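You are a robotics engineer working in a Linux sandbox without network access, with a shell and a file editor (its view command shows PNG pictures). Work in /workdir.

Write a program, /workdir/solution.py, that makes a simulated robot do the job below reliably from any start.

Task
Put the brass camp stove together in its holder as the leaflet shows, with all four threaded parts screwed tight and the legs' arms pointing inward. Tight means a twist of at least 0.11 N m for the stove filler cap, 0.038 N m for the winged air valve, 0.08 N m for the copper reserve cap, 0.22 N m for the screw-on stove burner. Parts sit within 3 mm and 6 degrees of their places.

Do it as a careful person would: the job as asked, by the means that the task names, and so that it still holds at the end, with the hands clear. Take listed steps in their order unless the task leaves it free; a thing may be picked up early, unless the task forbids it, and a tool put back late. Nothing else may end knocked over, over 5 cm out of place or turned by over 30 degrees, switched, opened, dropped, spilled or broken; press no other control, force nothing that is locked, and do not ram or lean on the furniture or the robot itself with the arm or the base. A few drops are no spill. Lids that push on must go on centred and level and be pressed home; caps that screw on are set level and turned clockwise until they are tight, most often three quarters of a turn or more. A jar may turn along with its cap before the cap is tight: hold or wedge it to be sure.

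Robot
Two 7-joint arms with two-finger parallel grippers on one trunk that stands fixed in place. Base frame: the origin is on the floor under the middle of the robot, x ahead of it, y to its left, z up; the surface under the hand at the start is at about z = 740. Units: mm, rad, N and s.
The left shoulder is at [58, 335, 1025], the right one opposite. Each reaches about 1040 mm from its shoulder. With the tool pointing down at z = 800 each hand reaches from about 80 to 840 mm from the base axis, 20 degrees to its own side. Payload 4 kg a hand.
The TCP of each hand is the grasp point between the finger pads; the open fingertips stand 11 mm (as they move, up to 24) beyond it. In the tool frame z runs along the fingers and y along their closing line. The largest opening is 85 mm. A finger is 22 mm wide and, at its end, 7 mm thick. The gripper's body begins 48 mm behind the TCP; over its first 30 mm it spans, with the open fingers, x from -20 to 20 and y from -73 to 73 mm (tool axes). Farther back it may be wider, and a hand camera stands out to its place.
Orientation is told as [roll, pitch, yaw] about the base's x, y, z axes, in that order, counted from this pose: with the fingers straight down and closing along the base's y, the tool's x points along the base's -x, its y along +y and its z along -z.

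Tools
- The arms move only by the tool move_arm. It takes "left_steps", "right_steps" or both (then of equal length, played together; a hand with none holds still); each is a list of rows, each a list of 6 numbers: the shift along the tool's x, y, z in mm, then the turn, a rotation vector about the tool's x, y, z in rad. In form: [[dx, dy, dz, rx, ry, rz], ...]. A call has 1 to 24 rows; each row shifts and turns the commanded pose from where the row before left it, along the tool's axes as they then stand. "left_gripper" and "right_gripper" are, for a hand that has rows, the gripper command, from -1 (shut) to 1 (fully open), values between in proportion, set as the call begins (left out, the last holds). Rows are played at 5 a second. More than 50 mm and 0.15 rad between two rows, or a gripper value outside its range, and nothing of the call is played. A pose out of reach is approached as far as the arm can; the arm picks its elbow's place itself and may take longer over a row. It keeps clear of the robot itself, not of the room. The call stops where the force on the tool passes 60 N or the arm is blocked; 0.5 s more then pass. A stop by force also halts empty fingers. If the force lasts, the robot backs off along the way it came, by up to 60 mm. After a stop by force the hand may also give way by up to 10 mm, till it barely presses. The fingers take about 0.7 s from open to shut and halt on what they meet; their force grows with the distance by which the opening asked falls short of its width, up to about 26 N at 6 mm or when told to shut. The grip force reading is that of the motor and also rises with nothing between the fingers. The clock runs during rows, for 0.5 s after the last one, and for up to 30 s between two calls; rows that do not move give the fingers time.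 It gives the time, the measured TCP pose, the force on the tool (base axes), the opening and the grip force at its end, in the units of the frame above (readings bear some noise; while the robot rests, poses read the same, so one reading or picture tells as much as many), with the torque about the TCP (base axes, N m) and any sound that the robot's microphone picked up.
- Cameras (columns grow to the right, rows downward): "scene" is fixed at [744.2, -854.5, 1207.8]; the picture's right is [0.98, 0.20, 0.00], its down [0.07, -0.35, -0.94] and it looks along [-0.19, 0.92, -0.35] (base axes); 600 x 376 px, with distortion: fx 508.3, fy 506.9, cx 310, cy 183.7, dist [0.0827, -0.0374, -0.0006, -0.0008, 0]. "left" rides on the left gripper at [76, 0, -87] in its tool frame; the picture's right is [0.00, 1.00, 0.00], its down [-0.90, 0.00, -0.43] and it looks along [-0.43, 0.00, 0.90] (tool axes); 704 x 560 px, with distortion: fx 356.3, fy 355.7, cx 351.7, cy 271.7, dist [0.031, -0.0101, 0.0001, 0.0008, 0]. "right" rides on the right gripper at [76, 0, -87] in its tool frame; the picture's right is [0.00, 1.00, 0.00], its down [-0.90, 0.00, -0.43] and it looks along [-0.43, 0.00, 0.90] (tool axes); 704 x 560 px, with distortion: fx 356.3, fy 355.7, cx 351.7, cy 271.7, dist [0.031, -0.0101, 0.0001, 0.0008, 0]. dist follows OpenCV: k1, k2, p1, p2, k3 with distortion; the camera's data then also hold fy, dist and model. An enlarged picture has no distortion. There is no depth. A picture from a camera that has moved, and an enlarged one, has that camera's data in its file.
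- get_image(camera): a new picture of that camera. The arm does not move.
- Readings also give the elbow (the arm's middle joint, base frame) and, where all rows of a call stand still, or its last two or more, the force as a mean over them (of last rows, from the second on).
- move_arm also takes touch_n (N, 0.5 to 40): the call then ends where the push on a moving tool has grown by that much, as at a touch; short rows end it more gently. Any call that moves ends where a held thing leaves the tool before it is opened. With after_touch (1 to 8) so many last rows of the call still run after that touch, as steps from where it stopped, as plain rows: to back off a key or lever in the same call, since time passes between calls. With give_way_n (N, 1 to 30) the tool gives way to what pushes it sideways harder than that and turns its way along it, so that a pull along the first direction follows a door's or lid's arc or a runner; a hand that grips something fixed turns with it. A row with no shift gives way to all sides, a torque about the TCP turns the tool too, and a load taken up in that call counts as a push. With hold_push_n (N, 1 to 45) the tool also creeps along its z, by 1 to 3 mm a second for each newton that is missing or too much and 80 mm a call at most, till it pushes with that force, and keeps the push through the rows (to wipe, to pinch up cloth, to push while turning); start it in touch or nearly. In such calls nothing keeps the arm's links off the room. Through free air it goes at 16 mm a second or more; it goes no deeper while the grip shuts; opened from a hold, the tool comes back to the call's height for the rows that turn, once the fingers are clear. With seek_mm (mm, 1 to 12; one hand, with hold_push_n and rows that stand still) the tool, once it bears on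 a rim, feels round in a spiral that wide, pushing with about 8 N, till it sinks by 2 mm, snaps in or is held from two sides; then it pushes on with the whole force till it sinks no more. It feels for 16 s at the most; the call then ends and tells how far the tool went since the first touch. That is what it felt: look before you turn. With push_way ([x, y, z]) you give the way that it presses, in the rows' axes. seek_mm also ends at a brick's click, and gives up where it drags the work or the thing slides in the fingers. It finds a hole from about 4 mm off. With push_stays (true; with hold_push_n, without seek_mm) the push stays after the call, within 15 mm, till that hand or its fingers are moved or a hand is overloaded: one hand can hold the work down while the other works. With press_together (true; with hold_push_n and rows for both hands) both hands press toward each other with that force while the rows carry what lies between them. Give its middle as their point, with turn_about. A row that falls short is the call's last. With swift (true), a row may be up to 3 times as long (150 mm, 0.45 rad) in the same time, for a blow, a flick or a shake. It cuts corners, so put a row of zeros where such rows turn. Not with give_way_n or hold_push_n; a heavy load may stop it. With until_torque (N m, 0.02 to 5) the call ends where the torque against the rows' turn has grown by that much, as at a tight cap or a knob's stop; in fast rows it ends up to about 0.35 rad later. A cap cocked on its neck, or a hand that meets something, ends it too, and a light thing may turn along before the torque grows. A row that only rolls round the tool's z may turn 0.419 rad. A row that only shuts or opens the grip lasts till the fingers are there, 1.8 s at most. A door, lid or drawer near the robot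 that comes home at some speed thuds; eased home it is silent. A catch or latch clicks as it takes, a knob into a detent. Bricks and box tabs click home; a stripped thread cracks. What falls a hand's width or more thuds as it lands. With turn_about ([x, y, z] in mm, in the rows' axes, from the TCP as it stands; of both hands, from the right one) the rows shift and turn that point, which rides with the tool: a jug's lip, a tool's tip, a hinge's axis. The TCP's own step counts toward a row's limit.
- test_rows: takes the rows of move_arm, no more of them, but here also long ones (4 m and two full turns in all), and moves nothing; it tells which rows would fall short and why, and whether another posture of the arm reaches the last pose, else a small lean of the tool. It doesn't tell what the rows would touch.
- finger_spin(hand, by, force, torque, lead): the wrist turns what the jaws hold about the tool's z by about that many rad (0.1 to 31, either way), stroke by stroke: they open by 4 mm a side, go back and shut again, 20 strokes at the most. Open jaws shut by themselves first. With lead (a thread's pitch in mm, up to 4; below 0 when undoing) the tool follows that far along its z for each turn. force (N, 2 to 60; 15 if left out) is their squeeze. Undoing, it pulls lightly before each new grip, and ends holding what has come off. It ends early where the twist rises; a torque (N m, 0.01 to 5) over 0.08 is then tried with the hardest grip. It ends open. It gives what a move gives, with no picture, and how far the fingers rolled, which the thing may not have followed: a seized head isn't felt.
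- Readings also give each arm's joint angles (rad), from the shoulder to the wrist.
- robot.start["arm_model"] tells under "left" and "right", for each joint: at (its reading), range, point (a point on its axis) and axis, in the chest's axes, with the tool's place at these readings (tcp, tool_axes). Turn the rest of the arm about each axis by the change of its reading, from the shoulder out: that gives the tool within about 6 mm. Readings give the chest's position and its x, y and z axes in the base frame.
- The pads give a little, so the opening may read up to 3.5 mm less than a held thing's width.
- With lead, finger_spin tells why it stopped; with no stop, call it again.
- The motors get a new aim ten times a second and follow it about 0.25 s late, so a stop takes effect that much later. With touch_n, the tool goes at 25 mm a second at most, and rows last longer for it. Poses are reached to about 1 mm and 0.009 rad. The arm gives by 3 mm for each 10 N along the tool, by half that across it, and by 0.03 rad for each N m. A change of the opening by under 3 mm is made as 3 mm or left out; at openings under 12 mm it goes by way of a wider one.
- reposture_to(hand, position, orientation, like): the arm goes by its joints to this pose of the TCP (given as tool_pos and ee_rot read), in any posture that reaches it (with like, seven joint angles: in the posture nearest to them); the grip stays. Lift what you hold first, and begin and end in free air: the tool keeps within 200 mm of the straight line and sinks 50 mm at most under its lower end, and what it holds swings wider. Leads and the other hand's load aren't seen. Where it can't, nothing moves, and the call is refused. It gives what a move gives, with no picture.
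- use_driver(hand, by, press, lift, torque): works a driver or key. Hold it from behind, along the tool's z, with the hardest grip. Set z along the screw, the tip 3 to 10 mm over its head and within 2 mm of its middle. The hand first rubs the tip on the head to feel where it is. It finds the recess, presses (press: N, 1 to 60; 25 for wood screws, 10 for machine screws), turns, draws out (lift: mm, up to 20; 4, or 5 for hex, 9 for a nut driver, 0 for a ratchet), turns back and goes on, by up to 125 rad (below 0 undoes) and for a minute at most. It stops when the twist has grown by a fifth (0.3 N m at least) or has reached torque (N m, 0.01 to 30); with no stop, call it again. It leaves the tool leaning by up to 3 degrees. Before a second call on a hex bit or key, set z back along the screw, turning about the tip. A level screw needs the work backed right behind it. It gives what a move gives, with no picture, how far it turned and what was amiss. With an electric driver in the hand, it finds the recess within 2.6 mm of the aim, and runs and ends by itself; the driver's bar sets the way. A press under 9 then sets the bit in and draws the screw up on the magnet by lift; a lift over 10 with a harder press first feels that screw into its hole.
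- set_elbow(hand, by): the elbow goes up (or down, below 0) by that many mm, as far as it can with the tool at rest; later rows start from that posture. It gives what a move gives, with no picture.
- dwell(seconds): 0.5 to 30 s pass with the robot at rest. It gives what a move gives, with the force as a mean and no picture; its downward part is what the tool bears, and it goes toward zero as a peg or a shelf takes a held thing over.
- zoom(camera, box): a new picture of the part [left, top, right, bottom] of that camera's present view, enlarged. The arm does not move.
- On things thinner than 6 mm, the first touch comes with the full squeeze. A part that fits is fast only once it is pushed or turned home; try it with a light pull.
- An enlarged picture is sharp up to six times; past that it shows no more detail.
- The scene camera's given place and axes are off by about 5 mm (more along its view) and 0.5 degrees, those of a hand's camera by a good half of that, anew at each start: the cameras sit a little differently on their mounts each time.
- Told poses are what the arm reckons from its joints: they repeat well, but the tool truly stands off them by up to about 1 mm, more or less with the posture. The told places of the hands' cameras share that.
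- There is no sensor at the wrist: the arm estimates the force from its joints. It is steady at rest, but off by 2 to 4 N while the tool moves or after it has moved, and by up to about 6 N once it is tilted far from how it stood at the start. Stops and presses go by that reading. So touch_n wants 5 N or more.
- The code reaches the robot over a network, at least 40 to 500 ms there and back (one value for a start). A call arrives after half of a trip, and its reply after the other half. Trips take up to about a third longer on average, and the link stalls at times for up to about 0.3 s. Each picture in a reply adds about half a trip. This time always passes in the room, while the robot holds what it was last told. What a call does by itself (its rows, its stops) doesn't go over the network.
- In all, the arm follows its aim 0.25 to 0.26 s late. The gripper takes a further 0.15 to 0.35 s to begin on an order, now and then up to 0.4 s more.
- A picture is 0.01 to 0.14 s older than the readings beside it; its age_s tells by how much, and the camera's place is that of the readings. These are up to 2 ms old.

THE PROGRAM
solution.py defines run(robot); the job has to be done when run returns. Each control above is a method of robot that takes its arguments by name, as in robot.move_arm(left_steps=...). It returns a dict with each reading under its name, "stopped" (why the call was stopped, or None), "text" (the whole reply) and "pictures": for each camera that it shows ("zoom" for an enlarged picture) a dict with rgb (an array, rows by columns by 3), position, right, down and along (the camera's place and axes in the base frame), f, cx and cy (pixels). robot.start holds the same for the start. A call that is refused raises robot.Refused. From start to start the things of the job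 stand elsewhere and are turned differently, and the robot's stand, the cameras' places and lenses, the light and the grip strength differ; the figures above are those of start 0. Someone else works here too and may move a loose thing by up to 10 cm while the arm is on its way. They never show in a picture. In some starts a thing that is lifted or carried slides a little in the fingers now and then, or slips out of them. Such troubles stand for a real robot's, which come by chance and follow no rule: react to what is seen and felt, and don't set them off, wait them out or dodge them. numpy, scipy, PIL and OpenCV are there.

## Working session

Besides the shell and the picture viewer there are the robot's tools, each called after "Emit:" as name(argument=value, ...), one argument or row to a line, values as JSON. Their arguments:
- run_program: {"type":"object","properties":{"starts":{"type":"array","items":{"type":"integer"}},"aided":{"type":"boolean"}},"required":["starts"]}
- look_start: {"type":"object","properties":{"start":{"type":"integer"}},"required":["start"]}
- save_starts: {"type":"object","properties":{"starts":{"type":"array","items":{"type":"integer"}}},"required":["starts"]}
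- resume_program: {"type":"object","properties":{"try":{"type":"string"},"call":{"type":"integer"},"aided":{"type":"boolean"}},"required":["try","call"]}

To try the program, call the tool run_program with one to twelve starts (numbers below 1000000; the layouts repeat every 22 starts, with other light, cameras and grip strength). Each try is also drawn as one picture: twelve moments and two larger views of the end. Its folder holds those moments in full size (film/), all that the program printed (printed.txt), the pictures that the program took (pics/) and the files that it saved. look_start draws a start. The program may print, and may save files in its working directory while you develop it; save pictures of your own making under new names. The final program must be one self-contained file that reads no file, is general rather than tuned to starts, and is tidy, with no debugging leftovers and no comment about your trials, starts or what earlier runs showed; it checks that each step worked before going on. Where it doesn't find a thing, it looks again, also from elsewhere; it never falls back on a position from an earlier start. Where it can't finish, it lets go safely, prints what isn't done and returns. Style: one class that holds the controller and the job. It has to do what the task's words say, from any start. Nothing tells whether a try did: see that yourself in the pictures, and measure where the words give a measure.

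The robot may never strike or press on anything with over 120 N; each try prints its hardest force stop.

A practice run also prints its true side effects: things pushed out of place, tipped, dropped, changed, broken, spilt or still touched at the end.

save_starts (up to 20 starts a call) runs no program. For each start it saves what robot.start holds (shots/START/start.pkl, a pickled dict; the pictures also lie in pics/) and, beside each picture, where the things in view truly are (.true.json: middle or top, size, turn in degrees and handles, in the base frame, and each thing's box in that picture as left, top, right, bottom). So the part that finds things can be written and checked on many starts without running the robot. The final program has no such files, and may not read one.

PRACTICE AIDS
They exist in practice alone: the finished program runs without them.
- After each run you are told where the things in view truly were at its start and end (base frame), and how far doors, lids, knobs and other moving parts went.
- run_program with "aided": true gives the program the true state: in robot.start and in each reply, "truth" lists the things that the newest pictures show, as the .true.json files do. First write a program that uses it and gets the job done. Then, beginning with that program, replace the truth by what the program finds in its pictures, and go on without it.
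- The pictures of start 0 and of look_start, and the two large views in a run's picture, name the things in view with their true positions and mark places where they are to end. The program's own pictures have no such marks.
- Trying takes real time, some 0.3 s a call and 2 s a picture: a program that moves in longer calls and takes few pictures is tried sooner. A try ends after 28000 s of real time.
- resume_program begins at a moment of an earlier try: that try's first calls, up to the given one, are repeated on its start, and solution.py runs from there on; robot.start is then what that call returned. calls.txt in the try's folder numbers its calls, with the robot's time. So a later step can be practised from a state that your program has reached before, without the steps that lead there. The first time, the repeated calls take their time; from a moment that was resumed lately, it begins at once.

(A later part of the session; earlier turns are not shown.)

View /tmp/a.png

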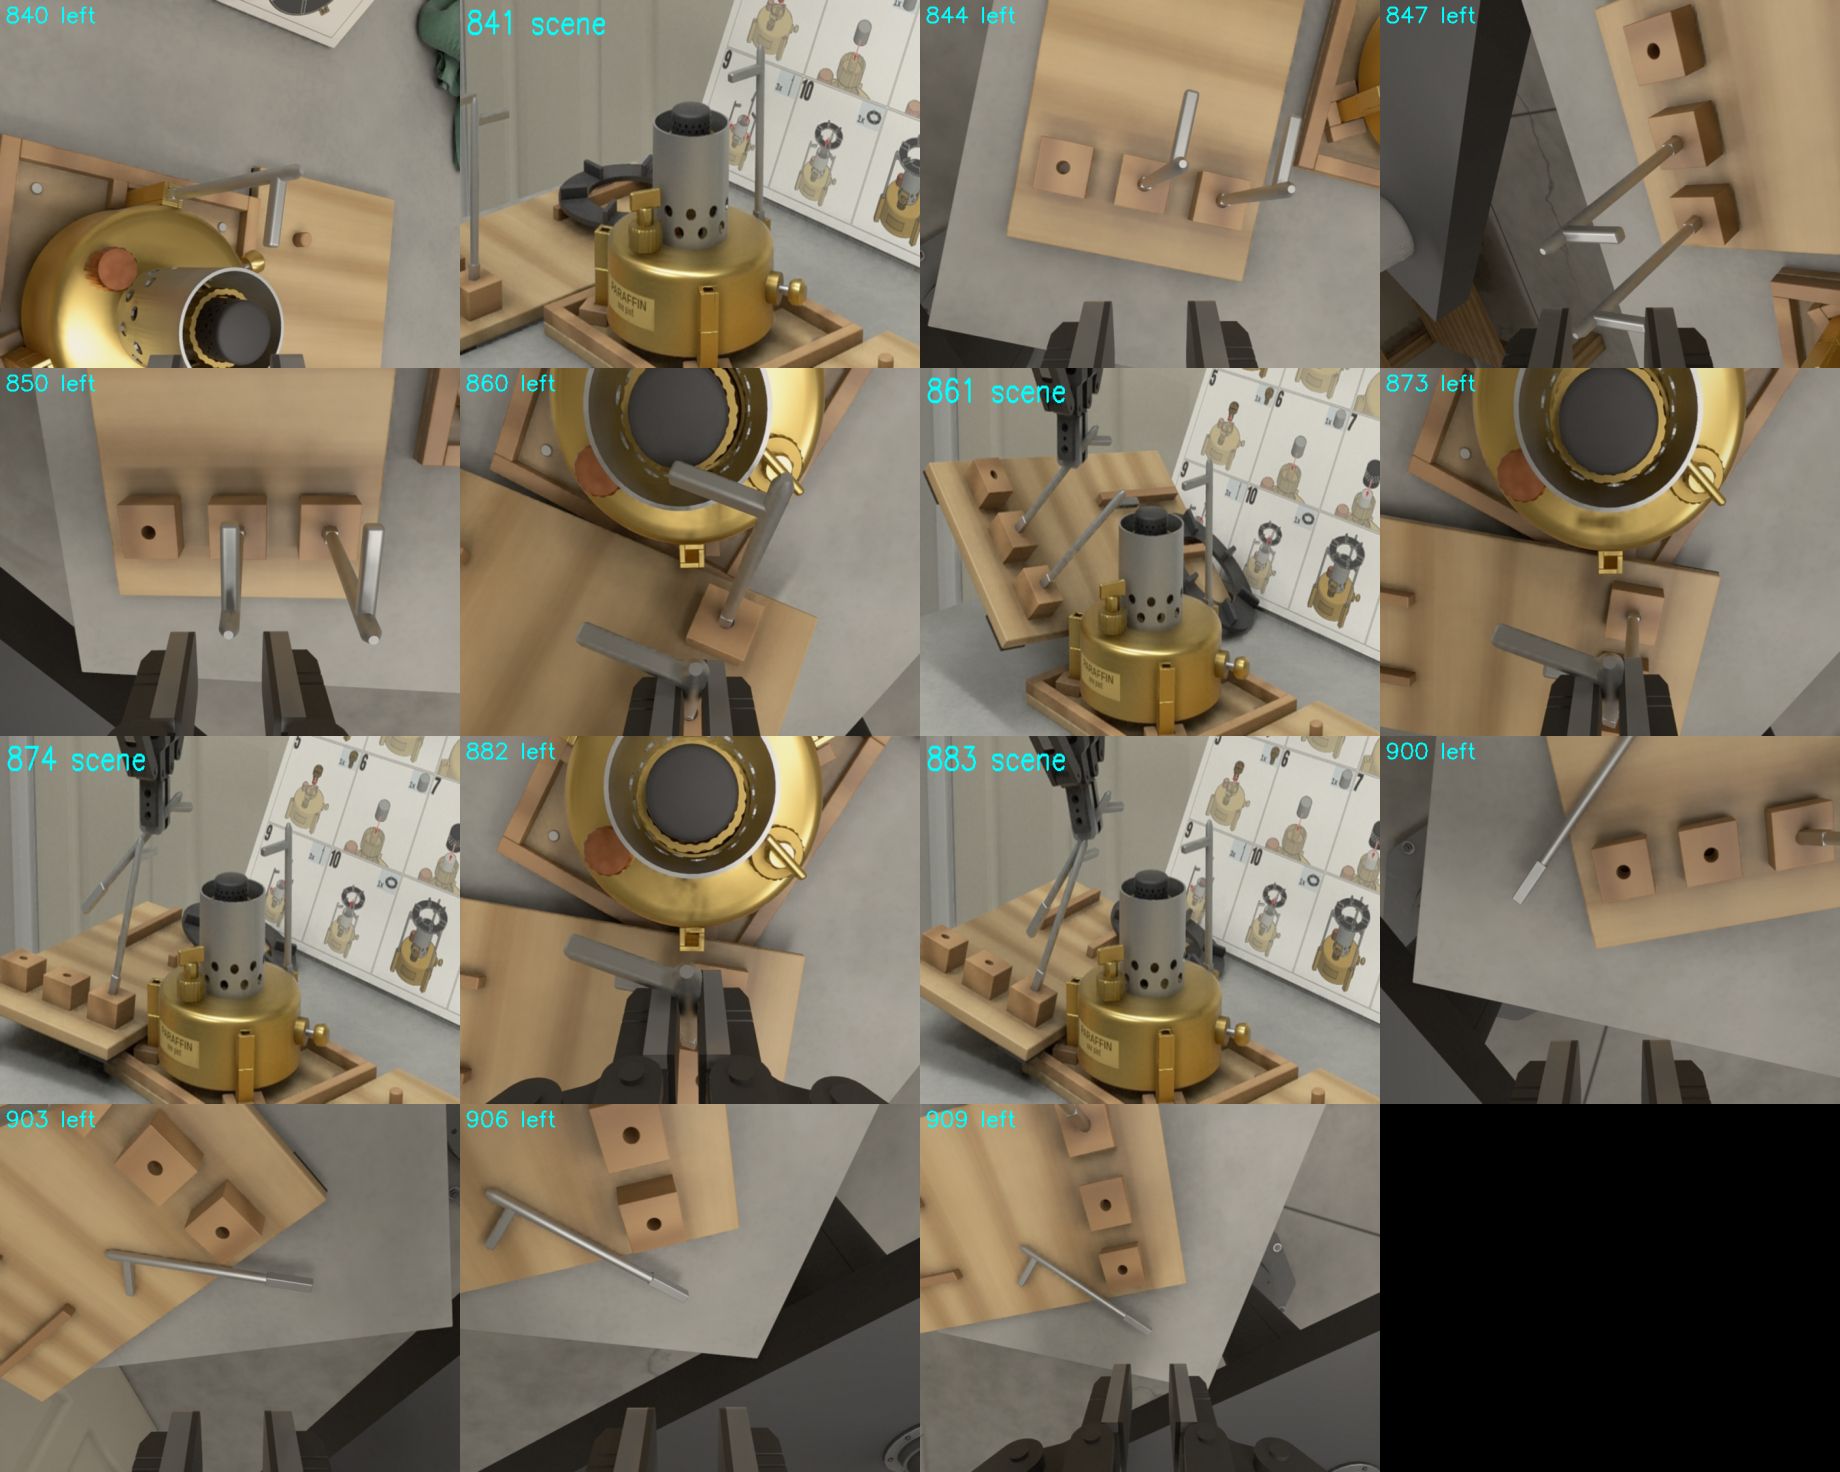

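```bash
cd /workdir; for r in runs/025_*; do echo $r; awk '/== leg/{f=1} f' $r/log.txt | grep -E "found .* moved|WEAK|plan|reach|held|seek|review|misfit" | cut -c1-150 | head -24; done | grep -E "runs|moved [0-9]|plan|seek" | head -130
```

```text
runs/025_start11
 874  1602  found r [418.8  10.2 751.9] tilt 3.0 moved 2 [2, 0.62, 0.67, 0.9]
 874  1602  plan r seat 0 cost 33 w 6 gap 6 lean 13/10 tip [ -3.   -0.  100.3] 5s
 910  1674  found r [459.  -24.5 751.9] tilt 4.6 moved 4 [2, 0.53, 0.57, 0.82]
 910  1674  plan r seat 0 cost 15 w 6 gap 6 lean 5/0 tip [  0.   0. 100.] 0s
 944  1718  found r [495.8 -54.  750.8] tilt 3.8 moved 3 [2, 0.54, 0.58, 0.81]
 944  1718  plan r seat 0 cost 14 w 6 gap 6 lean 4/0 tip [  0.  -0. 100.] 0s
 979  1772  found l [588.9 137.7 762.2] tilt 0.1 moved 0 [2, 0.69, 0.76, 0.89]
 979  1772  plan l seat 0 cost 18 w 28 gap 6 lean 0/0 tip [-0.  49.3 -4. ] 10s
runs/025_start15
 736  1246  found l [369.8 119.2 752.2] tilt 3.1 moved 1 [2, 0.62, 0.67, 0.91]
 736  1246  plan l seat 0 cost 15 w 6 gap 6 lean 3/0 tip [ -0.   0. 100.] 5s
 772  1298  found l [407.2  85.6 752.8] tilt 3.3 moved 1 [2, 0.61, 0.66, 0.91]
 772  1298  plan l seat 0 cost 14 w 6 gap 6 lean 3/0 tip [  0.   0. 100.] 0s
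 806  1337  found l [444.1  52.6 752.5] tilt 4.0 moved 1 [2, 0.64, 0.69, 0.91]
 806  1337  plan l seat 0 cost 18 w 6 gap 6 lean 4/0 tip [  0.   0. 100.] 0s
 826  1380    hold_=8 seek_=3 [653.3 -16.1 907.3] F [0.7 2.6 6.2] Mz 0.09 gap 6.4  ince the first touch: [-0.7, -0.5, -4.6]
 843  1398  found l [544.6 238.4 762. ] tilt 0.1 moved 0 [2, 0.64, 0.69, 0.89]
 843  1398  plan l seat 0 cost 14 w 28 gap 6 lean 0/0 tip [ 0.  49.3 -4. ] 12s
runs/025_start16
 776  1421  found r [290.3 138.  752.4] tilt 2.7 moved 1 [2, 0.71, 0.77, 0.89]
 776  1421  plan l seat 0 cost 23 w 6 gap 6 lean 3/0 tip [ -0.  -0. 100.] 7s
 815  1500  found l [324.8 101.7 752.9] tilt 2.6 moved 1 [2, 0.68, 0.75, 0.89]
 815  1500  plan l seat 0 cost 14 w 6 gap 6 lean 3/0 tip [ -0.  -0. 100.] 0s
 848  1546  found l [358.7  65.7 752.9] tilt 4.3 moved 1 [2, 0.69, 0.74, 0.92]
 848  1546  plan l seat 0 cost 15 w 6 gap 6 lean 4/0 tip [ -0.  -0. 100.] 1s
 882  1595  found l [473.6 242.6 762.6] tilt 0.3 moved 1 [2, 0.66, 0.72, 0.89]
 882  1595  plan l seat 0 cost 13 w 28 gap 6 lean 0/0 tip [-0.  49.3 -4. ] 10s
runs/025_start17
 749  1166  found r [410.3 235.  753.1] tilt 2.5 moved 1 [2, 0.7, 0.75, 0.88]
 749  1166  plan l seat 0 cost 23 w 6 gap 6 lean 2/0 tip [ -0.   0. 100.] 5s
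 786  1221  found l [407.1 184.4 752.9] tilt 2.5 moved 1 [2, 0.68, 0.73, 0.88]
 786  1221  plan l seat 0 cost 13 w 6 gap 6 lean 2/0 tip [ -0.  -0. 100.] 0s
 820  1260  found l [403.8 134.8 752.6] tilt 2.6 moved 1 [2, 0.67, 0.72, 0.92]
 820  1260  plan l seat 0 cost 13 w 6 gap 6 lean 3/0 tip [ -0.  -0. 100.] 0s
 854  1304  found l [612.1 171.1 762. ] tilt 0.0 moved 0 [2, 0.66, 0.72, 0.8]
 854  1304  plan l seat 0 cost 13 w 28 gap 6 lean 0/0 tip [-0.  49.3 -4. ] 11s
runs/025_start18
 828  1336  found l [302.8 216.4 753.1] tilt 2.5 moved 1 [2, 0.62, 0.67, 0.9]
 828  1336  plan l seat 0 cost 19 w 6 gap 6 lean 2/0 tip [ -0.   0. 100.] 5s
 864  1389  found l [335.6 178.6 752.6] tilt 2.4 moved 1 [2, 0.68, 0.73, 0.9]
 864  1389  plan l seat 0 cost 14 w 6 gap 6 lean 2/0 tip [  0.  -0. 100.] 0s
 898  1426  found l [368.1 141.2 752.9] tilt 3.6 moved 1 [2, 0.68, 0.74, 0.93]
 898  1426  plan l seat 0 cost 15 w 6 gap 6 lean 4/0 tip [  0.  -0. 100.] 0s
 932  1468  found l [491.  312.4 762.2] tilt 0.1 moved 0 [2, 0.69, 0.75, 0.9]
 932  1468  plan l seat 0 cost 13 w 28 gap 6 lean 0/0 tip [ 0.  49.3 -4. ] 11s
runs/025_start19
 811  1553  found r [318.3 137.9 752.6] tilt 2.7 moved 1 [2, 0.65, 0.7, 0.9]
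 811  1553  plan l seat 0 cost 23 w 6 gap 6 lean 3/0 tip [  0.   0. 100.] 5s
 847  1618  found l [357.3 112.9 753. ] tilt 4.5 moved 9 [2, 0.48, 0.52, 0.82]
 847  1618  plan l seat 0 cost 16 w 6 gap 6 lean 5/0 tip [ -0.  -0. 102.] 0s
 867  1656    hold_=8 seek_=3 [490.9  75.9 924.3] F [-0.8  0.3 -4.5] Mz -0.34 gap 6.8 r3 it sank and bears again, ince the first touch: [-6.2, -1.3, -
 876  1684    hold_=8 seek_=4 [500.1  74.3 939.1] F [-2.2  3.7  2.1] Mz 0.11 gap 6.4  since the first touch: [-4.3, 2.6, -1.7]
 889  1714    hold_=8 seek_=6 [510.5  72.3 938.8] F [-1.2  3.8  2.6] Mz 0.15 gap 6.4   since the first touch: [5.0, -0.8, 1.4]
 906  1747  WEAK l [345.7 137.9 760.9] tilt 41.8 moved 53 [3, 0.18, 0.18, 0.96]
 922  1809  found l [291.3 113.9 761.8] tilt 88.6 moved 1 [2, 0.53, 0.58, 0.95]
 922  1809  plan l seat 0 cost 99 w 6 gap 3 lean 54/35 tip [-0.  -0.8 75.9] 1s
 962  1880  WEAK l [450.4  67.4 840. ] tilt 114.1 moved 106 [3, 0.17, 0.18, 0.77]
 981  1954  WEAK l [173.1  92.4 744.1] tilt 91.2 moved 126 [3, 0.24, 0.25, 0.97]
 990  1978  WEAK l [222.6  55.3 752.5] tilt 90.2 moved 126 [3, 0.28, 0.29, 0.97]
 999  2001  WEAK l [190.3 110.8 739.3] tilt 88.9 moved 3 [3, 0.17, 0.26, 0.94]
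runs/025_start25
 947  1654  found l [273.9 107.8 752.3] tilt 2.4 moved 0 [2, 0.61, 0.65, 0.91]
 947  1654  plan l seat 0 cost 15 w 6 gap 6 lean 2/0 tip [ -0.   0. 100.] 5s
 983  1710  found l [310.6  73.2 752.5] tilt 2.5 moved 1 [2, 0.66, 0.72, 0.9]
 983  1710  plan l seat 0 cost 13 w 6 gap 6 lean 2/0 tip [  0.   0. 100.] 0s
1017  1756  found l [347.5  39.6 752.8] tilt 2.3 moved 1 [2, 0.65, 0.69, 0.93]
1017  1756  plan l seat 0 cost 14 w 6 gap 6 lean 2/0 tip [  0.   0. 100.] 0s
1051  1803  found l [450.8 223.8 762.5] tilt 0.3 moved 0 [2, 0.66, 0.72, 0.78]
1051  1803  plan l seat 0 cost 14 w 28 gap 6 lean 0/0 tip [-0.  49.3 -4. ] 10s
runs/025_start26
 863  1432  found l [403.2 104.9 752.6] tilt 2.5 moved 1 [2, 0.73, 0.79, 0.89]
 863  1432  plan l seat 0 cost 33 w 6 gap 6 lean 12/10 tip [ -3.   -0.  100.3] 6s
 899  1483  found l [437.   68.6 752.7] tilt 2.4 moved 1 [2, 0.74, 0.79, 0.89]
 899  1483  plan l seat 0 cost 14 w 6 gap 6 lean 2/0 tip [  0.  -0. 100.] 0s
 933  1523  found l [470.8  31.4 752.4] tilt 3.4 moved 1 [2, 0.71, 0.76, 0.93]
 933  1523  plan r seat 0 cost 29 w 6 gap 6 lean 3/0 tip [ 0.  0. 98.] 0s
 955  1559    hold_=8 seek_=3 [688.5 -47.7 905.7] F [ 2.  -0.6  0.4] Mz 0.01 gap 6.4 r3 it sank and bears again, ince the first touch: [1.5, -3.9, -24
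 973  1582  found l [588.6 207.3 762.4] tilt 0.2 moved 1 [2, 0.66, 0.72, 0.87]
 973  1582  plan l seat 0 cost 14 w 28 gap 6 lean 0/0 tip [ 0.  49.3 -4. ] 9s
runs/025_start28
 799  1384  found l [323.  158.4 753.1] tilt 2.4 moved 1 [2, 0.64, 0.69, 0.89]
 799  1384  plan l seat 0 cost 15 w 6 gap 6 lean 2/0 tip [ -0.  -0. 100.] 5s
 835  1436  found l [359.1 123.5 752.9] tilt 2.5 moved 1 [2, 0.71, 0.77, 0.89]
 835  1436  plan l seat 0 cost 13 w 6 gap 6 lean 2/0 tip [  0.   0. 100.] 0s
 869  1478  found l [395.5  89.1 753. ] tilt 2.5 moved 1 [2, 0.69, 0.74, 0.91]
 869  1478  plan l seat 0 cost 13 w 6 gap 6 lean 3/0 tip [  0.   0. 100.] 0s
 903  1521  found l [501.  271.8 762.6] tilt 0.1 moved 0 [2, 0.7, 0.76, 0.83]
 903  1521  plan l seat 0 cost 13 w 28 gap 6 lean 0/0 tip [-0.  49.3 -4. ] 11s
runs/025_start35
 916  1774  found r [282.8  96.2 752.4] tilt 2.4 moved 1 [2, 0.68, 0.74, 0.89]
 916  1774  plan l seat 0 cost 23 w 6 gap 6 lean 2/0 tip [ -0.   0. 100.] 5s
 953  1840  found l [320.   63.8 752.9] tilt 2.4 moved 1 [2, 0.68, 0.73, 0.85]
 953  1840  plan l seat 0 cost 13 w 6 gap 6 lean 2/0 tip [ -0.   0. 100.] 0s
 987  1891  found l [357.9  30.2 753.1] tilt 2.4 moved 1 [2, 0.68, 0.73, 0.91]
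 987  1891  plan l seat 0 cost 14 w 6 gap 6 lean 2/0 tip [  0.   0. 100.] 0s
1007  1938    hold_=8 seek_=3 [584.6  -5.  931.2] F [-3.3 -1.3 10.7] Mz 0.23 gap 6.4   since the first touch: [1.3, 2.0, -0.7]
1020  1970    hold_=8 seek_=4 [580.9 -10.8 906.5] F [ 0.5 -1.7  3.5] Mz 0.2 gap 6.4 r3 it sank and bears again, nce the first touch: [-1.9, -4.6, -24.
1037  1996  found l [457.3 216.6 762.2] tilt 0.6 moved 1 [2, 0.55, 0.59, 0.88]
1037  1996  plan l seat 0 cost 14 w 28 gap 6 lean 1/0 tip [-0.  49.3 -4. ] 12s
runs/025_start36
 857  1392  found r [341.9  46.3 752.3] tilt 2.3 moved 1 [2, 0.64, 0.69, 0.89]
 857  1392  plan r seat 0 cost 17 w 6 gap 6 lean 2/0 tip [ -0.  -0. 100.] 5s
 891  1443  found r [375.6   9.3 752.1] tilt 2.5 moved 0 [2, 0.69, 0.74, 0.87]
 891  1443  plan r seat 0 cost 13 w 6 gap 6 lean 3/0 tip [ -0.  -0. 100.] 0s
 925  1482  found r [411.2 -31.5 752.6] tilt 4.5 moved 4 [2, 0.55, 0.59, 0.87]
 925  1482  plan r seat 0 cost 15 w 6 gap 6 lean 5/0 tip [  0.   0. 100.] 0s
 945  1514    hold_=8 seek_=3 [ 617.6 -121.3  907.2] F [ 1.6 -1.9  3.7] Mz 0.16 gap 6.4 r3 it sank and bears again, ince the first touch: [0.7, -6.0, 
 962  1533  found r [526.9 147.5 762. ] tilt 0.3 moved 1 [2, 0.6, 0.66, 0.93]
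 962  1533  plan r seat 0 cost 14 w 28 gap 6 lean 0/0 tip [-0.  49.3 -4. ] 11s
runs/025_start7
 881  1656  found l [455.4 114.2 752.1] tilt 2.5 moved 1 [2, 0.68, 0.73, 0.87]
 881  1656  plan l seat 0 cost 39 w 6 gap 6 lean 10/10 tip [ 0.  -5.7 68.2] 6s
 917  1717  found l [493.   80.5 752. ] tilt 2.4 moved 0 [2, 0.62, 0.66, 0.87]
 917  1717  plan l seat 0 cost 13 w 6 gap 6 lean 2/0 tip [  0.  -0. 100.] 0s
 953  1771  found l [529.1  46.7 752.2] tilt 3.1 moved 1 [2, 0.51, 0.55, 0.88]
 953  1771  plan l seat 0 cost 40 w 6 gap 6 lean 9/10 tip [ 0.   5.7 68.2] 0s
 990  1827  found l [630.7 232.2 761. ] tilt 0.1 moved 1 [3, 0.53, 0.57, 0.9]
 990  1827  plan l seat 0 cost 16 w 28 gap 6 lean 0/0 tip [-0.  49.3 -4. ] 10s
```

```bash
cd /workdir; cat src/40_vision.py
```

```text
# ---------------------------------------------------------------- finding shapes in pictures

CELL = 2.5


def make_view(picture, screen=()):
    """A picture ready for measuring; screen holds the solids of the hand that may be in it."""
    u, _, v = np.linalg.svd(np.c_[picture["right"], picture["down"], picture["along"]])
    levels = [cv2.GaussianBlur(np.log(picture["rgb"].astype(np.float32) + 20), (0, 0), .6)]
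    for _ in range(4):
        levels.append(cv2.pyrDown(levels[-1]))
    return Record(pose=frame(picture["position"], u @ v), levels=levels, maps={}, white=np.zeros(3), screen=screen,
                  f=np.array([picture["f"], picture.get("fy", picture["f"])]),
                  centre=np.array([picture["cx"], picture["cy"]]), bend=picture.get("dist", (0, 0))[:2],
                  size=np.array(picture["rgb"].shape[1::-1]))


def project(view, points):
    p = (points - view.pose[:3, 3]) @ view.pose[:3, :3]
    flat = p[..., :2] / np.maximum(p[..., 2:], 1)
    r2 = np.minimum((flat * flat).sum(-1, keepdims=True), 2)
    return flat * (1 + view.bend[0] * r2 + view.bend[1] * r2 * r2) * view.f + view.centre


def shows(view, points, others=()):
    """Tells for each point whether it lies in the picture with nothing before it."""
    uv = project(view, points)
    seen = ((uv > 3) & (uv < view.size - 4)).all(1)
    if seen.any():
        seen[seen] = ~hidden([*view.screen, *others], points[seen], view.pose[:3, 3])
    return seen


def pixel_size(view, point):
    return max((point - view.pose[:3, 3]) @ view.pose[:3, 2], 50) / view.f[0]


def level_for(view, point, millimetres):
    return int(np.clip(np.log2(millimetres / pixel_size(view, point)) + .3, 0, 4))


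def sample(image, uv):
    grid = uv.reshape(-1, uv.shape[-2], 2).astype(np.float32)
    values = cv2.remap(image, grid, None, cv2.INTER_LINEAR, borderMode=cv2.BORDER_REPLICATE)
    return values.reshape(*uv.shape[:-1], -1)


def in_the_way(view, point, size, solids):
    """Those solids that stand near the line of sight to a thing of this size."""
    line = point + np.linspace(0, 1, 16)[:, None] * unit(view.pose[:3, 3] - point) * 240
    return [s for s in solids if distance([s], line).min() < size + 10]


def visible_outline(thing, pose, view, others):
    points, across = outline(thing, pose, view.pose[:3, 3])
    seen = shows(view, points + unit(view.pose[:3, 3] - points) * 2.5, others) if len(points) else []
    return points[seen], across[seen]


def edges_near(view, points, across, step):
    """Offsets and strengths of the picture's edges on short lines across the given edge points."""
    middle = points.mean(0)
    step = max(step, .75 * pixel_size(view, middle))
    level = level_for(view, middle, step)
    along = np.cross(unit(view.pose[:3, 3] - points), across)
    k = np.arange(-9, 10)
    uv = project(view, points)
    du, dv = (project(view, points + way * step) - uv for way in (across, along))
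    grid = uv[:, None, None] + k[:, None, None] * du[:, None, None] + np.arange(-2, 3)[:, None] * dv[:, None, None]
    values = sample(view.levels[level], grid.reshape(len(points), -1, 2) / 2 ** level)
    values = values.reshape(len(points), len(k), 5, 3).mean(2)
    slope = np.linalg.norm(values[:, 2:] - values[:, :-2], axis=-1)
    a, b, c = slope[:, 1:-3], slope[:, 2:-2], slope[:, 3:-1]
    rise = np.maximum(b - np.minimum(slope[:, :-4], slope[:, 4:]), 0) * ((b >= a) & (b > c))
    offsets = (k[3:-3] + np.clip(.5 * (a - c) / np.minimum(a - 2 * b + c, -1e-6), -.5, .5)) * step
    return offsets, rise ** 2 / (rise ** 2 + .06 ** 2), step


def fit(thing, pose, views, freedom, steps, others=(), axes=np.eye(3), swell=.1):
    """Moves a shape until its edges lie on those in the pictures.

    freedom is how far it may be off: three shifts (mm) and three turns (degrees), in the given axes;
    swell is how much wider or narrower than it is the shape may look.
    The result tells the share of its edges that were found, and their surplus over those that were not.
    """
    stiff = (np.r_[np.array(freedom) * np.repeat([1, np.pi / 180], 3), swell] + 1e-5) ** -2
    size = np.linalg.norm(thing.points - thing.middle, axis=1).max()
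    blocks = [in_the_way(view, apply(pose, thing.middle), size, others) for view in views]
    moved = np.zeros(7)
    for step in steps:
        middle = apply(pose, thing.middle)
        rows = []
        for view, block in zip(views, blocks):
            points, across = visible_outline(thing, pose, view, block)
            if len(points) > 5:
                offsets, strengths, used = edges_near(view, points, across, step)
                rows.append(np.c_[across @ axes, np.cross(points - middle, across) @ axes, np.ones(len(points)),
                                  np.full(len(points), used), offsets, strengths])
        if not rows:
            return Record(pose=pose, share=0.0, surplus=0.0, count=0)
        rates, used, offsets, strengths = np.split(np.vstack(rows), [7, 8, 21], axis=1)
        change = np.zeros(7)
        for width in (2.4, 1.8, 1.4, 1.1, 1.0):
            pull = strengths * np.exp(-.5 * ((offsets - (rates @ change)[:, None]) / (width * used)) ** 2)
            total = pull.sum(1)
            weight = total / (total + .15) / (4 * used[:, 0] ** 2)
            aim = (pull * offsets).sum(1) / (total + 1e-9)
            change = np.linalg.solve(rates.T @ (rates * weight[:, None]) + np.diag(stiff),
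                                     rates.T @ (weight * aim) - stiff * moved)
        moved[:6] += change[:6]
        turn = Rotation.from_rotvec(axes @ change[3:6]).as_matrix()
        pose = frame(middle + axes @ change[:3], turn) @ frame(-middle) @ pose
    found = pull.max(1)
    return Record(pose=pose, share=float(found.mean()), surplus=float((found - .4).sum()), count=len(found))


def edge_maps(view, level):
    """For eight directions, how much each pixel looks like an edge across that direction."""
    if level not in view.maps:
        gx, gy = (cv2.Sobel(view.levels[level], -1, *order) / 4 for order in ((1, 0), (0, 1)))
        xx, xy, yy = (gx * gx).sum(2), (gx * gy).sum(2), (gy * gy).sum(2)
        power = xx + yy + 1e-9
        maps = [((xx * c * c + 2 * xy * c * s + yy * s * s) / power) ** 4 * power / (power + .12 ** 2)
                for c, s in ((np.cos(at), np.sin(at)) for at in np.arange(8) * np.pi / 8)]
        view.maps[level] = np.pad(255 * np.array(maps), ((0, 0), (1, 1), (1, 1)), constant_values=50).astype(np.uint8)
    return view.maps[level]


def search(thing, poses, shifts, views, grain, others=(), keep=4):
    """Tries each pose with each shift and gives the best few; grain is the spacing of the shifts."""
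    middle = apply(poses[0], thing.middle) + shifts.mean(0)
    size = np.linalg.norm(thing.points - thing.middle, axis=1).max()
    blocks = [in_the_way(view, middle, size, others) for view in views]
    ranked = []
    for pose in poses:
        total, weight = np.zeros(len(shifts)), .3
        for view, block in zip(views, blocks):
            points, across = outline(thing, pose, view.pose[:3, 3])
            every = max(1, len(points) // 70)
            points, across = points[::every], across[::every]
            seen = shows(view, points + unit(view.pose[:3, 3] - points) * (2.5 + 2 * grain), block)
            if seen.sum() < 6:
                continue
            points, across = points[seen], across[seen]
            level = level_for(view, middle, grain * .7)
            maps = edge_maps(view, level)
            way = project(view, points + across) - project(view, points)
            bins = np.round(np.arctan2(way[:, 1], way[:, 0]) * 8 / np.pi).astype(int) % 8
            uv = np.clip(project(view, points + shifts[:, None]) / 2 ** level + 1.5, 0,
                         np.array(maps.shape[:0:-1]) - 1).astype(int)
            total += maps[bins, uv[..., 1], uv[..., 0]].sum(1) / 255 / len(seen)
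            weight += seen.mean()
        ranked.append((total.max() / weight, shifted(pose, shifts[total.argmax()])))
    ranked.sort(key=lambda entry: -entry[0])
    return [Record(pose=pose, share=share) for share, pose in ranked[:keep]]


def colours(view, points, millimetres):
    """Log colours at the points, with the camera's cast taken out."""
    level = level_for(view, points.mean(0), millimetres)
    uv = project(view, points) / 2 ** level
    rows = np.resize(uv, (-(-len(uv) // 500), 500, 2))
    return sample(view.levels[level], rows).reshape(-1, 3)[:len(uv)] - view.white


def greyest(logs):
    """The middle colour of the greyer half of these."""
    strength = np.linalg.norm(logs - logs.mean(1, keepdims=True), axis=1)
    return np.median(logs[strength <= np.median(strength)], axis=0)


def likeness(colour, logs):
    """How well log colours, counted from the table's grey, suit a material: from 0 to 1."""
    def above(value, limit, soft):
        return 1 / (1 + np.exp(np.clip((limit - value) / soft, -30, 30)))

    red, yellow, light = logs[:, 0] - logs[:, 1], logs[:, 1] - logs[:, 2], logs.mean(1)
    gold, warmth = yellow - 1.5 * red, red + yellow
    return {"brass": lambda: above(gold, .12, .025) * above(yellow, .25, .04),
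            "copper": lambda: above(-gold, .2, .03) * above(red, .2, .03),
            "black": lambda: above(-light, .45, .06) * above(-warmth, -.15, .04),
            "steel": lambda: above(-abs(gold), -.16, .025) * above(-warmth, -.55, .06),
            "wood": lambda: above(warmth, .22, .04) * above(-abs(gold), -.14, .025),
            "green": lambda: above(-red, .15, .03),
            "paper": lambda: above(light, .12, .04) * above(-warmth, -.18, .04)}[colour]()


def vote(colour, points, views, millimetres, others=()):
    """How well each point shows a material in those pictures that see it, and how many do."""
    total, count = np.zeros(len(points)), np.zeros(len(points))
    for view in views:
        seen = shows(view, points, others)
        if seen.any():
            total[seen] += likeness(colour, colours(view, points[seen], millimetres))
            count += seen
    return total, count


def tint(thing, colour, pose, views, others=()):
    """The share of a thing that shows its colour."""
    total, count = vote(colour, apply(pose, thing.core), views, 1, others)
    return total.sum() / (count.sum() + 3)


def peaks(scores, places, apart, count):
    """Indices of the best places that lie so far apart."""
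    scores, found = scores.copy(), []
    while len(found) < count and scores.max(initial=0) > 0:
        found.append(scores.argmax())
        scores[np.linalg.norm(places - places[found[-1]], axis=1) < apart] = 0
    return found


def find_large(thing, colour, base, views, others=(), tries=5):
    """A thing that stands level with its origin at this height, anywhere before the robot."""
    xs, ys = np.arange(100, 1200, 10.0), np.arange(-650, 650, 10.0)
    places, maps = lattice(xs, ys), {}
    layers = np.round(thing.core[:, 2] / 25) * 25
    for layer in set(layers):
        points = places + Z * (base + layer)
        total, count = vote(colour, points, views, 6, others)
        maps[layer] = (total / (count + 1) * (distance(others, points) > 0)).reshape(len(xs), -1)
    scores = []
    for yaw in range(0, 360, 10):
        cells = np.round(apply(turned(Z, yaw), thing.core)[:, :2] / 10).astype(int)
        scores.append(sum(np.roll(maps[layer], -cell, (0, 1)) for layer, cell in zip(layers, cells)).ravel())
    found, scores = [], np.array(scores)
    for at in peaks(scores.max(0), places, 80, tries):
        poses = [frame(places[at] + Z * base) @ turned(Z, yaw) for yaw in range(0, 360, 6)]
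        found += search(thing, poses, lattice(spread(66, 6), spread(66, 6)), views, 7, others, 3)
    fits = [fit(thing, each.pose, views, (12, 12, 0, 0, 0, 6), (4, 3, 2, 1.5, 1.5), others) for each in found]
    for each in fits:
        each.score = each.share * each.count / (each.count + len(thing.edges) / 4) \
            * tint(thing, colour, each.pose, views, others) ** .5
    return sorted(fits, key=lambda each: -each.score)


def mount_by_fingers(views, mount):
    """A hand camera's pose in the tool frame, as far as its pictures of the fully open fingers tell."""
    half, tip = FULL_OPENING / 2, fingertip(FULL_OPENING)
    side = [(11, tip - PAD_LENGTH), *((8 + 3 * x, tip - 3 + 3 * z) for x, z, _ in circle(12)[:4])]
    side += [(-x, z) for x, z in reversed(side)]
    fingers = shape([prism(side, at, at + 7, pose=turned(X, 90)) for at in (half, -half - 7)], 1)
    views = [Record(**{**vars(view), "pose": mount, "screen": ()}) for view in views]
    found = search(fingers, [np.eye(4)], lattice(spread(12, 1.5), spread(12, 1.5), spread(18, 3)) @ mount[:3, :3].T,
                   views, 1.5)[0]
    return np.linalg.inv(fit(fingers, found.pose, views, (3, 3, 5, .4, .4, .4), (1.5, 1, .6, .4, .3, .3)).pose) @ mount


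def calibrate(views, body, by_fingers):
    """The body's pose and a hand camera's pose in the tool frame, from its pictures of the body from many sides."""
    marks, tips = lattice((-60, 60), (-60, 60), (50, 90)), lattice([0], (-45, 45))
    fits = [fit(BODY, body, [view], (6, 6, 6, 1, 1, 2), (2.5, 1.8, 1.2, .8, .5, .4, .3)) for view in views]
    seen = [project(view, apply(found.pose, marks)) for view, found in zip(views, fits)]

    def unpack(x):
        mount = CAMERA @ frame(x[4:7], Rotation.from_rotvec(x[7:] / 500).as_matrix())
        for view in views:
            view.pose = view.carrier @ mount
        return frame((*body[:2, 3] + x[1:3], BODY_FOOT + x[3]), body[:3, :3]) @ turned(Z, x[0]), mount

    def misses(x):
        pose, mount = unpack(x)
        points = apply(pose, marks)
        off_tips = (apply(np.linalg.inv(mount), tips) - apply(np.linalg.inv(by_fingers), tips)) * [3, 3, 1.2]
        off_body = [(project(view, points) - uv).ravel() * pixel_size(view, points[0]) * found.share
                    for view, found, uv in zip(views, fits, seen)]
        return np.concatenate([x[3:] / [2, 6, 6, 6, 3, 3, 3], off_tips.ravel(), *off_body])

    return unpack(optimize.least_squares(misses, np.zeros(10), loss="soft_l1", f_scale=.5).x)


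def lying(kind, rests, step):
    """Turns that tilt and roll a part as listed and point it every way, about step degrees apart."""
    turns = []
    for tilt, roll in rests:
        count = int(360 * np.sin(np.radians(tilt)) / step)
        ways = np.arange(count) * 360 / count if count else kind.looks
        turns += [turned(Z, way) @ turned(Y, tilt) @ turned(Z, roll) @ frame(-kind.shape.middle) for way in ways]
    return turns


def best_fits(kind, found, views, grain, others):
    """Fits a part from each of these finds; the fits that explain most come first."""
    freedom = [2 * grain] * 3 + [np.degrees(3 * grain / kind.size)] * 3
    fits = [fit(kind.shape, each.pose, views, freedom, grain * np.array([.6, .45, .3, .2, .15]), others)
            for each in found]
    for each in fits:
        each.tint = tint(kind.shape, kind.colour, each.pose, views, others)
        each.score = each.share * each.count / (each.count + len(kind.shape.edges) / 8) * min(1, .2 + 1.3 * each.tint)
        each.score *= max(1 - 2 * (heights(kind, each.pose, others) < -.5 - grain).mean(), .4)
    return sorted(fits, key=lambda each: -each.score)


def closest_fit(kind, pose, views, others):
    """The pose of a part in close pictures: as expected if that fits well, else any way it may lie there."""
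    pose = shifted(pose, Z * max(-np.percentile(heights(kind, pose, others), 10), 0))
    found = best_fits(kind, [Record(pose=pose)], views, 2, others)
    shifts = lattice(spread(12, 2), spread(12, 2), spread(6, 2))
    middle = frame(apply(pose, kind.shape.middle))
    leaning = [(tilt, roll) for tilt in np.linspace(0, 180, 9)[1:-1] for roll in (kind.looks if kind is VALVE else [0])]
    for rests, step in ((kind.rests, np.clip(340 / kind.size, 5, 22)), (leaning, 22)):
        if found[0].score < .5:
            poses = [middle @ turn for turn in lying(kind, rests, step)]
            found += best_fits(kind, search(kind.shape, poses, shifts, views, 2, others, 5), views, 2, others)
            found.sort(key=lambda each: -each.score)
    best, lead = found[0], 1
    if kind in (RESERVE, INNER, OUTER, CUP, WINDSHIELD):
        flipped = Record(pose=best.pose @ frame(2 * kind.shape.middle) @ turned(X, 180))
        both = [best, *best_fits(kind, [flipped], views, 2, others)]
        signs = [right_way_round(kind, each, views, others) for each in both]
        best, lead = both[np.argmax(signs)], np.ptp(signs)
    best.sure = lead > .12
    return best


def right_way_round(kind, found, views, others):
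    """How much speaks for a fit of a round part, against the same fit end for end."""
    if kind is CUP:
        return found.share + .04 * found.pose[2, 2]
    if kind is WINDSHIELD:
        return 1.5 * holes_below(found.pose, views, others)
    return mouth_below(kind, found.pose, views, others)


def mouth_below(kind, pose, views, others):
    """How much the pictures speak for a cap's mouth being at the lower end of this pose, not at the upper one."""
    total, out = 0.0, circle(36)
    for view, (z, way) in itertools.product(views, ((0, -1), (2 * kind.shape.middle[2], 1))):
        points = apply(pose, out * kind.shape.solids[0].bore + Z * z)
        sights = unit(view.pose[:3, 3] - points)
        facing = way * sights @ pose[:3, 2]
        seen = (facing > .1) & shows(view, points + way * pose[:3, 2], others)
        if seen.sum() > 5:
            across = unit(np.cross(np.cross(out, Z) @ pose[:3, :3].T, sights))
            offsets, strengths, step = edges_near(view, points[seen], across[seen], .35)
            rim = (strengths * np.exp(-(offsets / step) ** 2 / 8)).max(1)
            total -= way * facing[seen] @ (rim - .5) / len(points)
    return total


def holes_below(pose, views, others):
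    """How much the windshield's wall looks perforated near its lower end."""
    changes = [0.0]
    for view, radius, height in itertools.product(views, (27.2, 29.3), (9, 11, 16, 18)):
        points = apply(pose, circle(120) * radius + Z * height)
        seen = shows(view, points, [*others, *placed(WINDSHIELD.shape.solids, pose)])
        light = colours(view, points, .5).mean(1)
        changes += list(abs(light - np.roll(light, 2))[seen & np.roll(seen, 2)])
    return np.percentile(changes, 85)


def held_fit(kind, tool, in_hand, views, others):
    """The pose of a part between the fingers, where it can only slide and turn along the pads."""
    fine = fit(kind.shape, tool @ in_hand, views, (1, .3, 2, .5, 3, 1), (1.2, .8, .5, .3, .25), others, tool[:3, :3])
    poses = [tool @ turned(Y, pivot) @ in_hand for pivot in spread(24, min(6, 200 / kind.size))]
    shifts = lattice(spread(10, 2), [0], spread(14, 2)) @ tool[:3, :3].T
    slid = [fit(kind.shape, each.pose, views, (3, .3, 3, .5, 5, 1), (1.5, 1, .6, .3, .25), others, tool[:3, :3])
            for each in search(kind.shape, poses, shifts, views, 2, others, 2)]
    best = max(slid, key=lambda each: each.surplus)
    return best if best.share > max(1.15 * fine.share, .33) and best.surplus > fine.surplus else fine


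def squeezed(planned, actual):
    """A part's pose in the hand once the pads have centred it as planned; along the pads it stays as it was."""
    off = np.linalg.inv(planned) @ actual
    planned = planned @ turned(Z, heading(off[:3, 0] + np.cross(off[:3, 1], Z)))
    off = actual @ np.linalg.inv(planned)
    return frame(off[:3, 3] * [1, 0, 1]) @ turned(Y, np.degrees(turn_between(np.eye(4), off)[1])) @ planned


def ground(solids, places):
    """The places, set down on the highest wide top under each."""
    places = np.c_[places[:, :2], np.full(len(places), TABLE)]
    for s in solids:
        if s.radius > 100 and s.pose[2, 2] > .99 and s.z[1] - s.z[0] < 20:
            top = s.pose[2, 3] + s.z[1]
            places[(distance([s], places * [1, 1, 0] + Z * (top - .5)) < 0) & (places[:, 2] < top), 2] = top
    return places


def heights(kind, pose, solids):
    """How high the points of a part lie over the tops under them."""
    points = apply(pose, kind.shape.points)
    return (points - ground(solids, points))[:, 2]


def standing_out(image, mask):
    """How far each cell's colour is from the usual one near it; cells at the mask's rim are not judged."""
    filled = np.where(mask[..., None], image, np.median(image[mask], axis=0))
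    usual = cv2.medianBlur(np.clip(filled * 80 + 128.5, 0, 255).astype(np.uint8), 39) / 80 - 1.6
    return np.where(cv2.erode(mask.astype(np.uint8), np.ones((5, 5))), np.linalg.norm(image - usual, axis=2), np.inf)


def chart(views, middle, reach, solids):
    """A map of the flat tops round a place: what each picture shows there and how much that stands out in all."""
    axis = spread(reach, CELL)
    places = ground(solids, middle + lattice(axis, axis)).reshape(len(axis), -1, 3)
    odd, layers = np.full(places.shape[:2], np.inf), []
    for view in views:
        seen = shows(view, places.reshape(-1, 3) + Z, solids).reshape(odd.shape)
        if seen.any():
            image = np.zeros(places.shape, np.float32)
            image[seen] = colours(view, places[seen], CELL * .7)
            layers.append((seen, image[seen]))
            for top in set(places[seen, 2]):
                odd = np.minimum(odd, standing_out(image, seen & (places[..., 2] == top)))
    return Record(views=views, places=places, layers=layers, odd=np.where(odd < 9, np.clip(odd / .25, 0, 1), .4))


def coloured(area, colour):
    """How well each cell of a chart shows a material."""
    total, count = np.zeros(area.odd.shape), np.full(area.odd.shape, .3)
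    for seen, logs in area.layers:
        total[seen] += likeness(colour, logs)
        count += seen
    return total / count


def heaps(area):
    """Solids round the heaps of green cloth in a charted area."""
    cloth = cv2.morphologyEx((coloured(area, "green") > .55).astype(np.uint8), cv2.MORPH_OPEN, np.ones((5, 5)))
    count, labels = cv2.connectedComponents(cloth)
    patches = [area.places[labels == label, :2] for label in range(1, count)]
    return [prism(cells[spatial.ConvexHull(cells).vertices], TABLE, TABLE + 130) for cells in patches if len(cells) > 200]


def beyond(corners, points):
    """How far each point lies outside the corners' convex outline, seen from above."""
    walls = spatial.ConvexHull(corners[:, :2]).equations
    return (points[..., :2] @ walls[:, :2].T + walls[:, 2]).max(-1)


def footprint(kind, turn):
    """A filter for a chart that answers to a part's outline with nothing round it."""
    axis = spread(kind.size + 16, CELL)
    away = beyond(apply(turn, kind.shape.points), lattice(axis, axis)).reshape(len(axis), -1)
    inside, halo = away < 1, (away > 6) & (away < 14)
    return inside / inside.sum() - .6 * halo / halo.sum()


def hunt(kind, area, marks, others):
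    """The likeliest poses of a part that rests somewhere in a charted area, one for each place."""
    filled = [Record(**{**vars(s), "bore": 0}) for s in others]
    free = np.minimum(*(distance(filled, area.places + Z * height) for height in (7, 16))) > 3
    near_kit = np.interp(beyond(marks, area.places), (60, 140), (1, .4))
    signs = coloured(area, kind.colour) * (.15 + area.odd) * free * near_kit
    turns = lying(kind, kind.rests, np.clip(400 / kind.size, 6, 24))
    turns = [shifted(turn, -Z * apply(turn, kind.shape.points)[:, 2].min()) for turn in turns]
    lure = np.max([cv2.filter2D(signs, -1, footprint(kind, turn)) for turn in turns], axis=0).ravel()
    places, found = area.places.reshape(-1, 3), []
    shifts = lattice(*[spread(min(6 + kind.size / 3, 21), 3)] * 2, (0, 4, 9))
    for at in peaks(lure, places, min(kind.size + 8, 32), 20 if kind.colour == "steel" else 6):
        views = [view for view in area.views if shows(view, places[at, None] + Z * 10)[0]]
        if views and lure[at] > .25 * lure.max():
            poses = [shifted(turn, places[at]) for turn in turns]
            best = best_fits(kind, search(kind.shape, poses, shifts, views, 3, others, 3), views, 3, others)[0]
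            best.promise = best.score * lure[at] ** .5 * (distance(filled, apply(best.pose, kind.shape.core)) > 0).mean()
            found.append(best)
    middles = np.array([apply(each.pose, kind.shape.middle) for each in found])
    return [found[at] for at in peaks(np.array([each.promise for each in found]), middles, 15, 4)]
```

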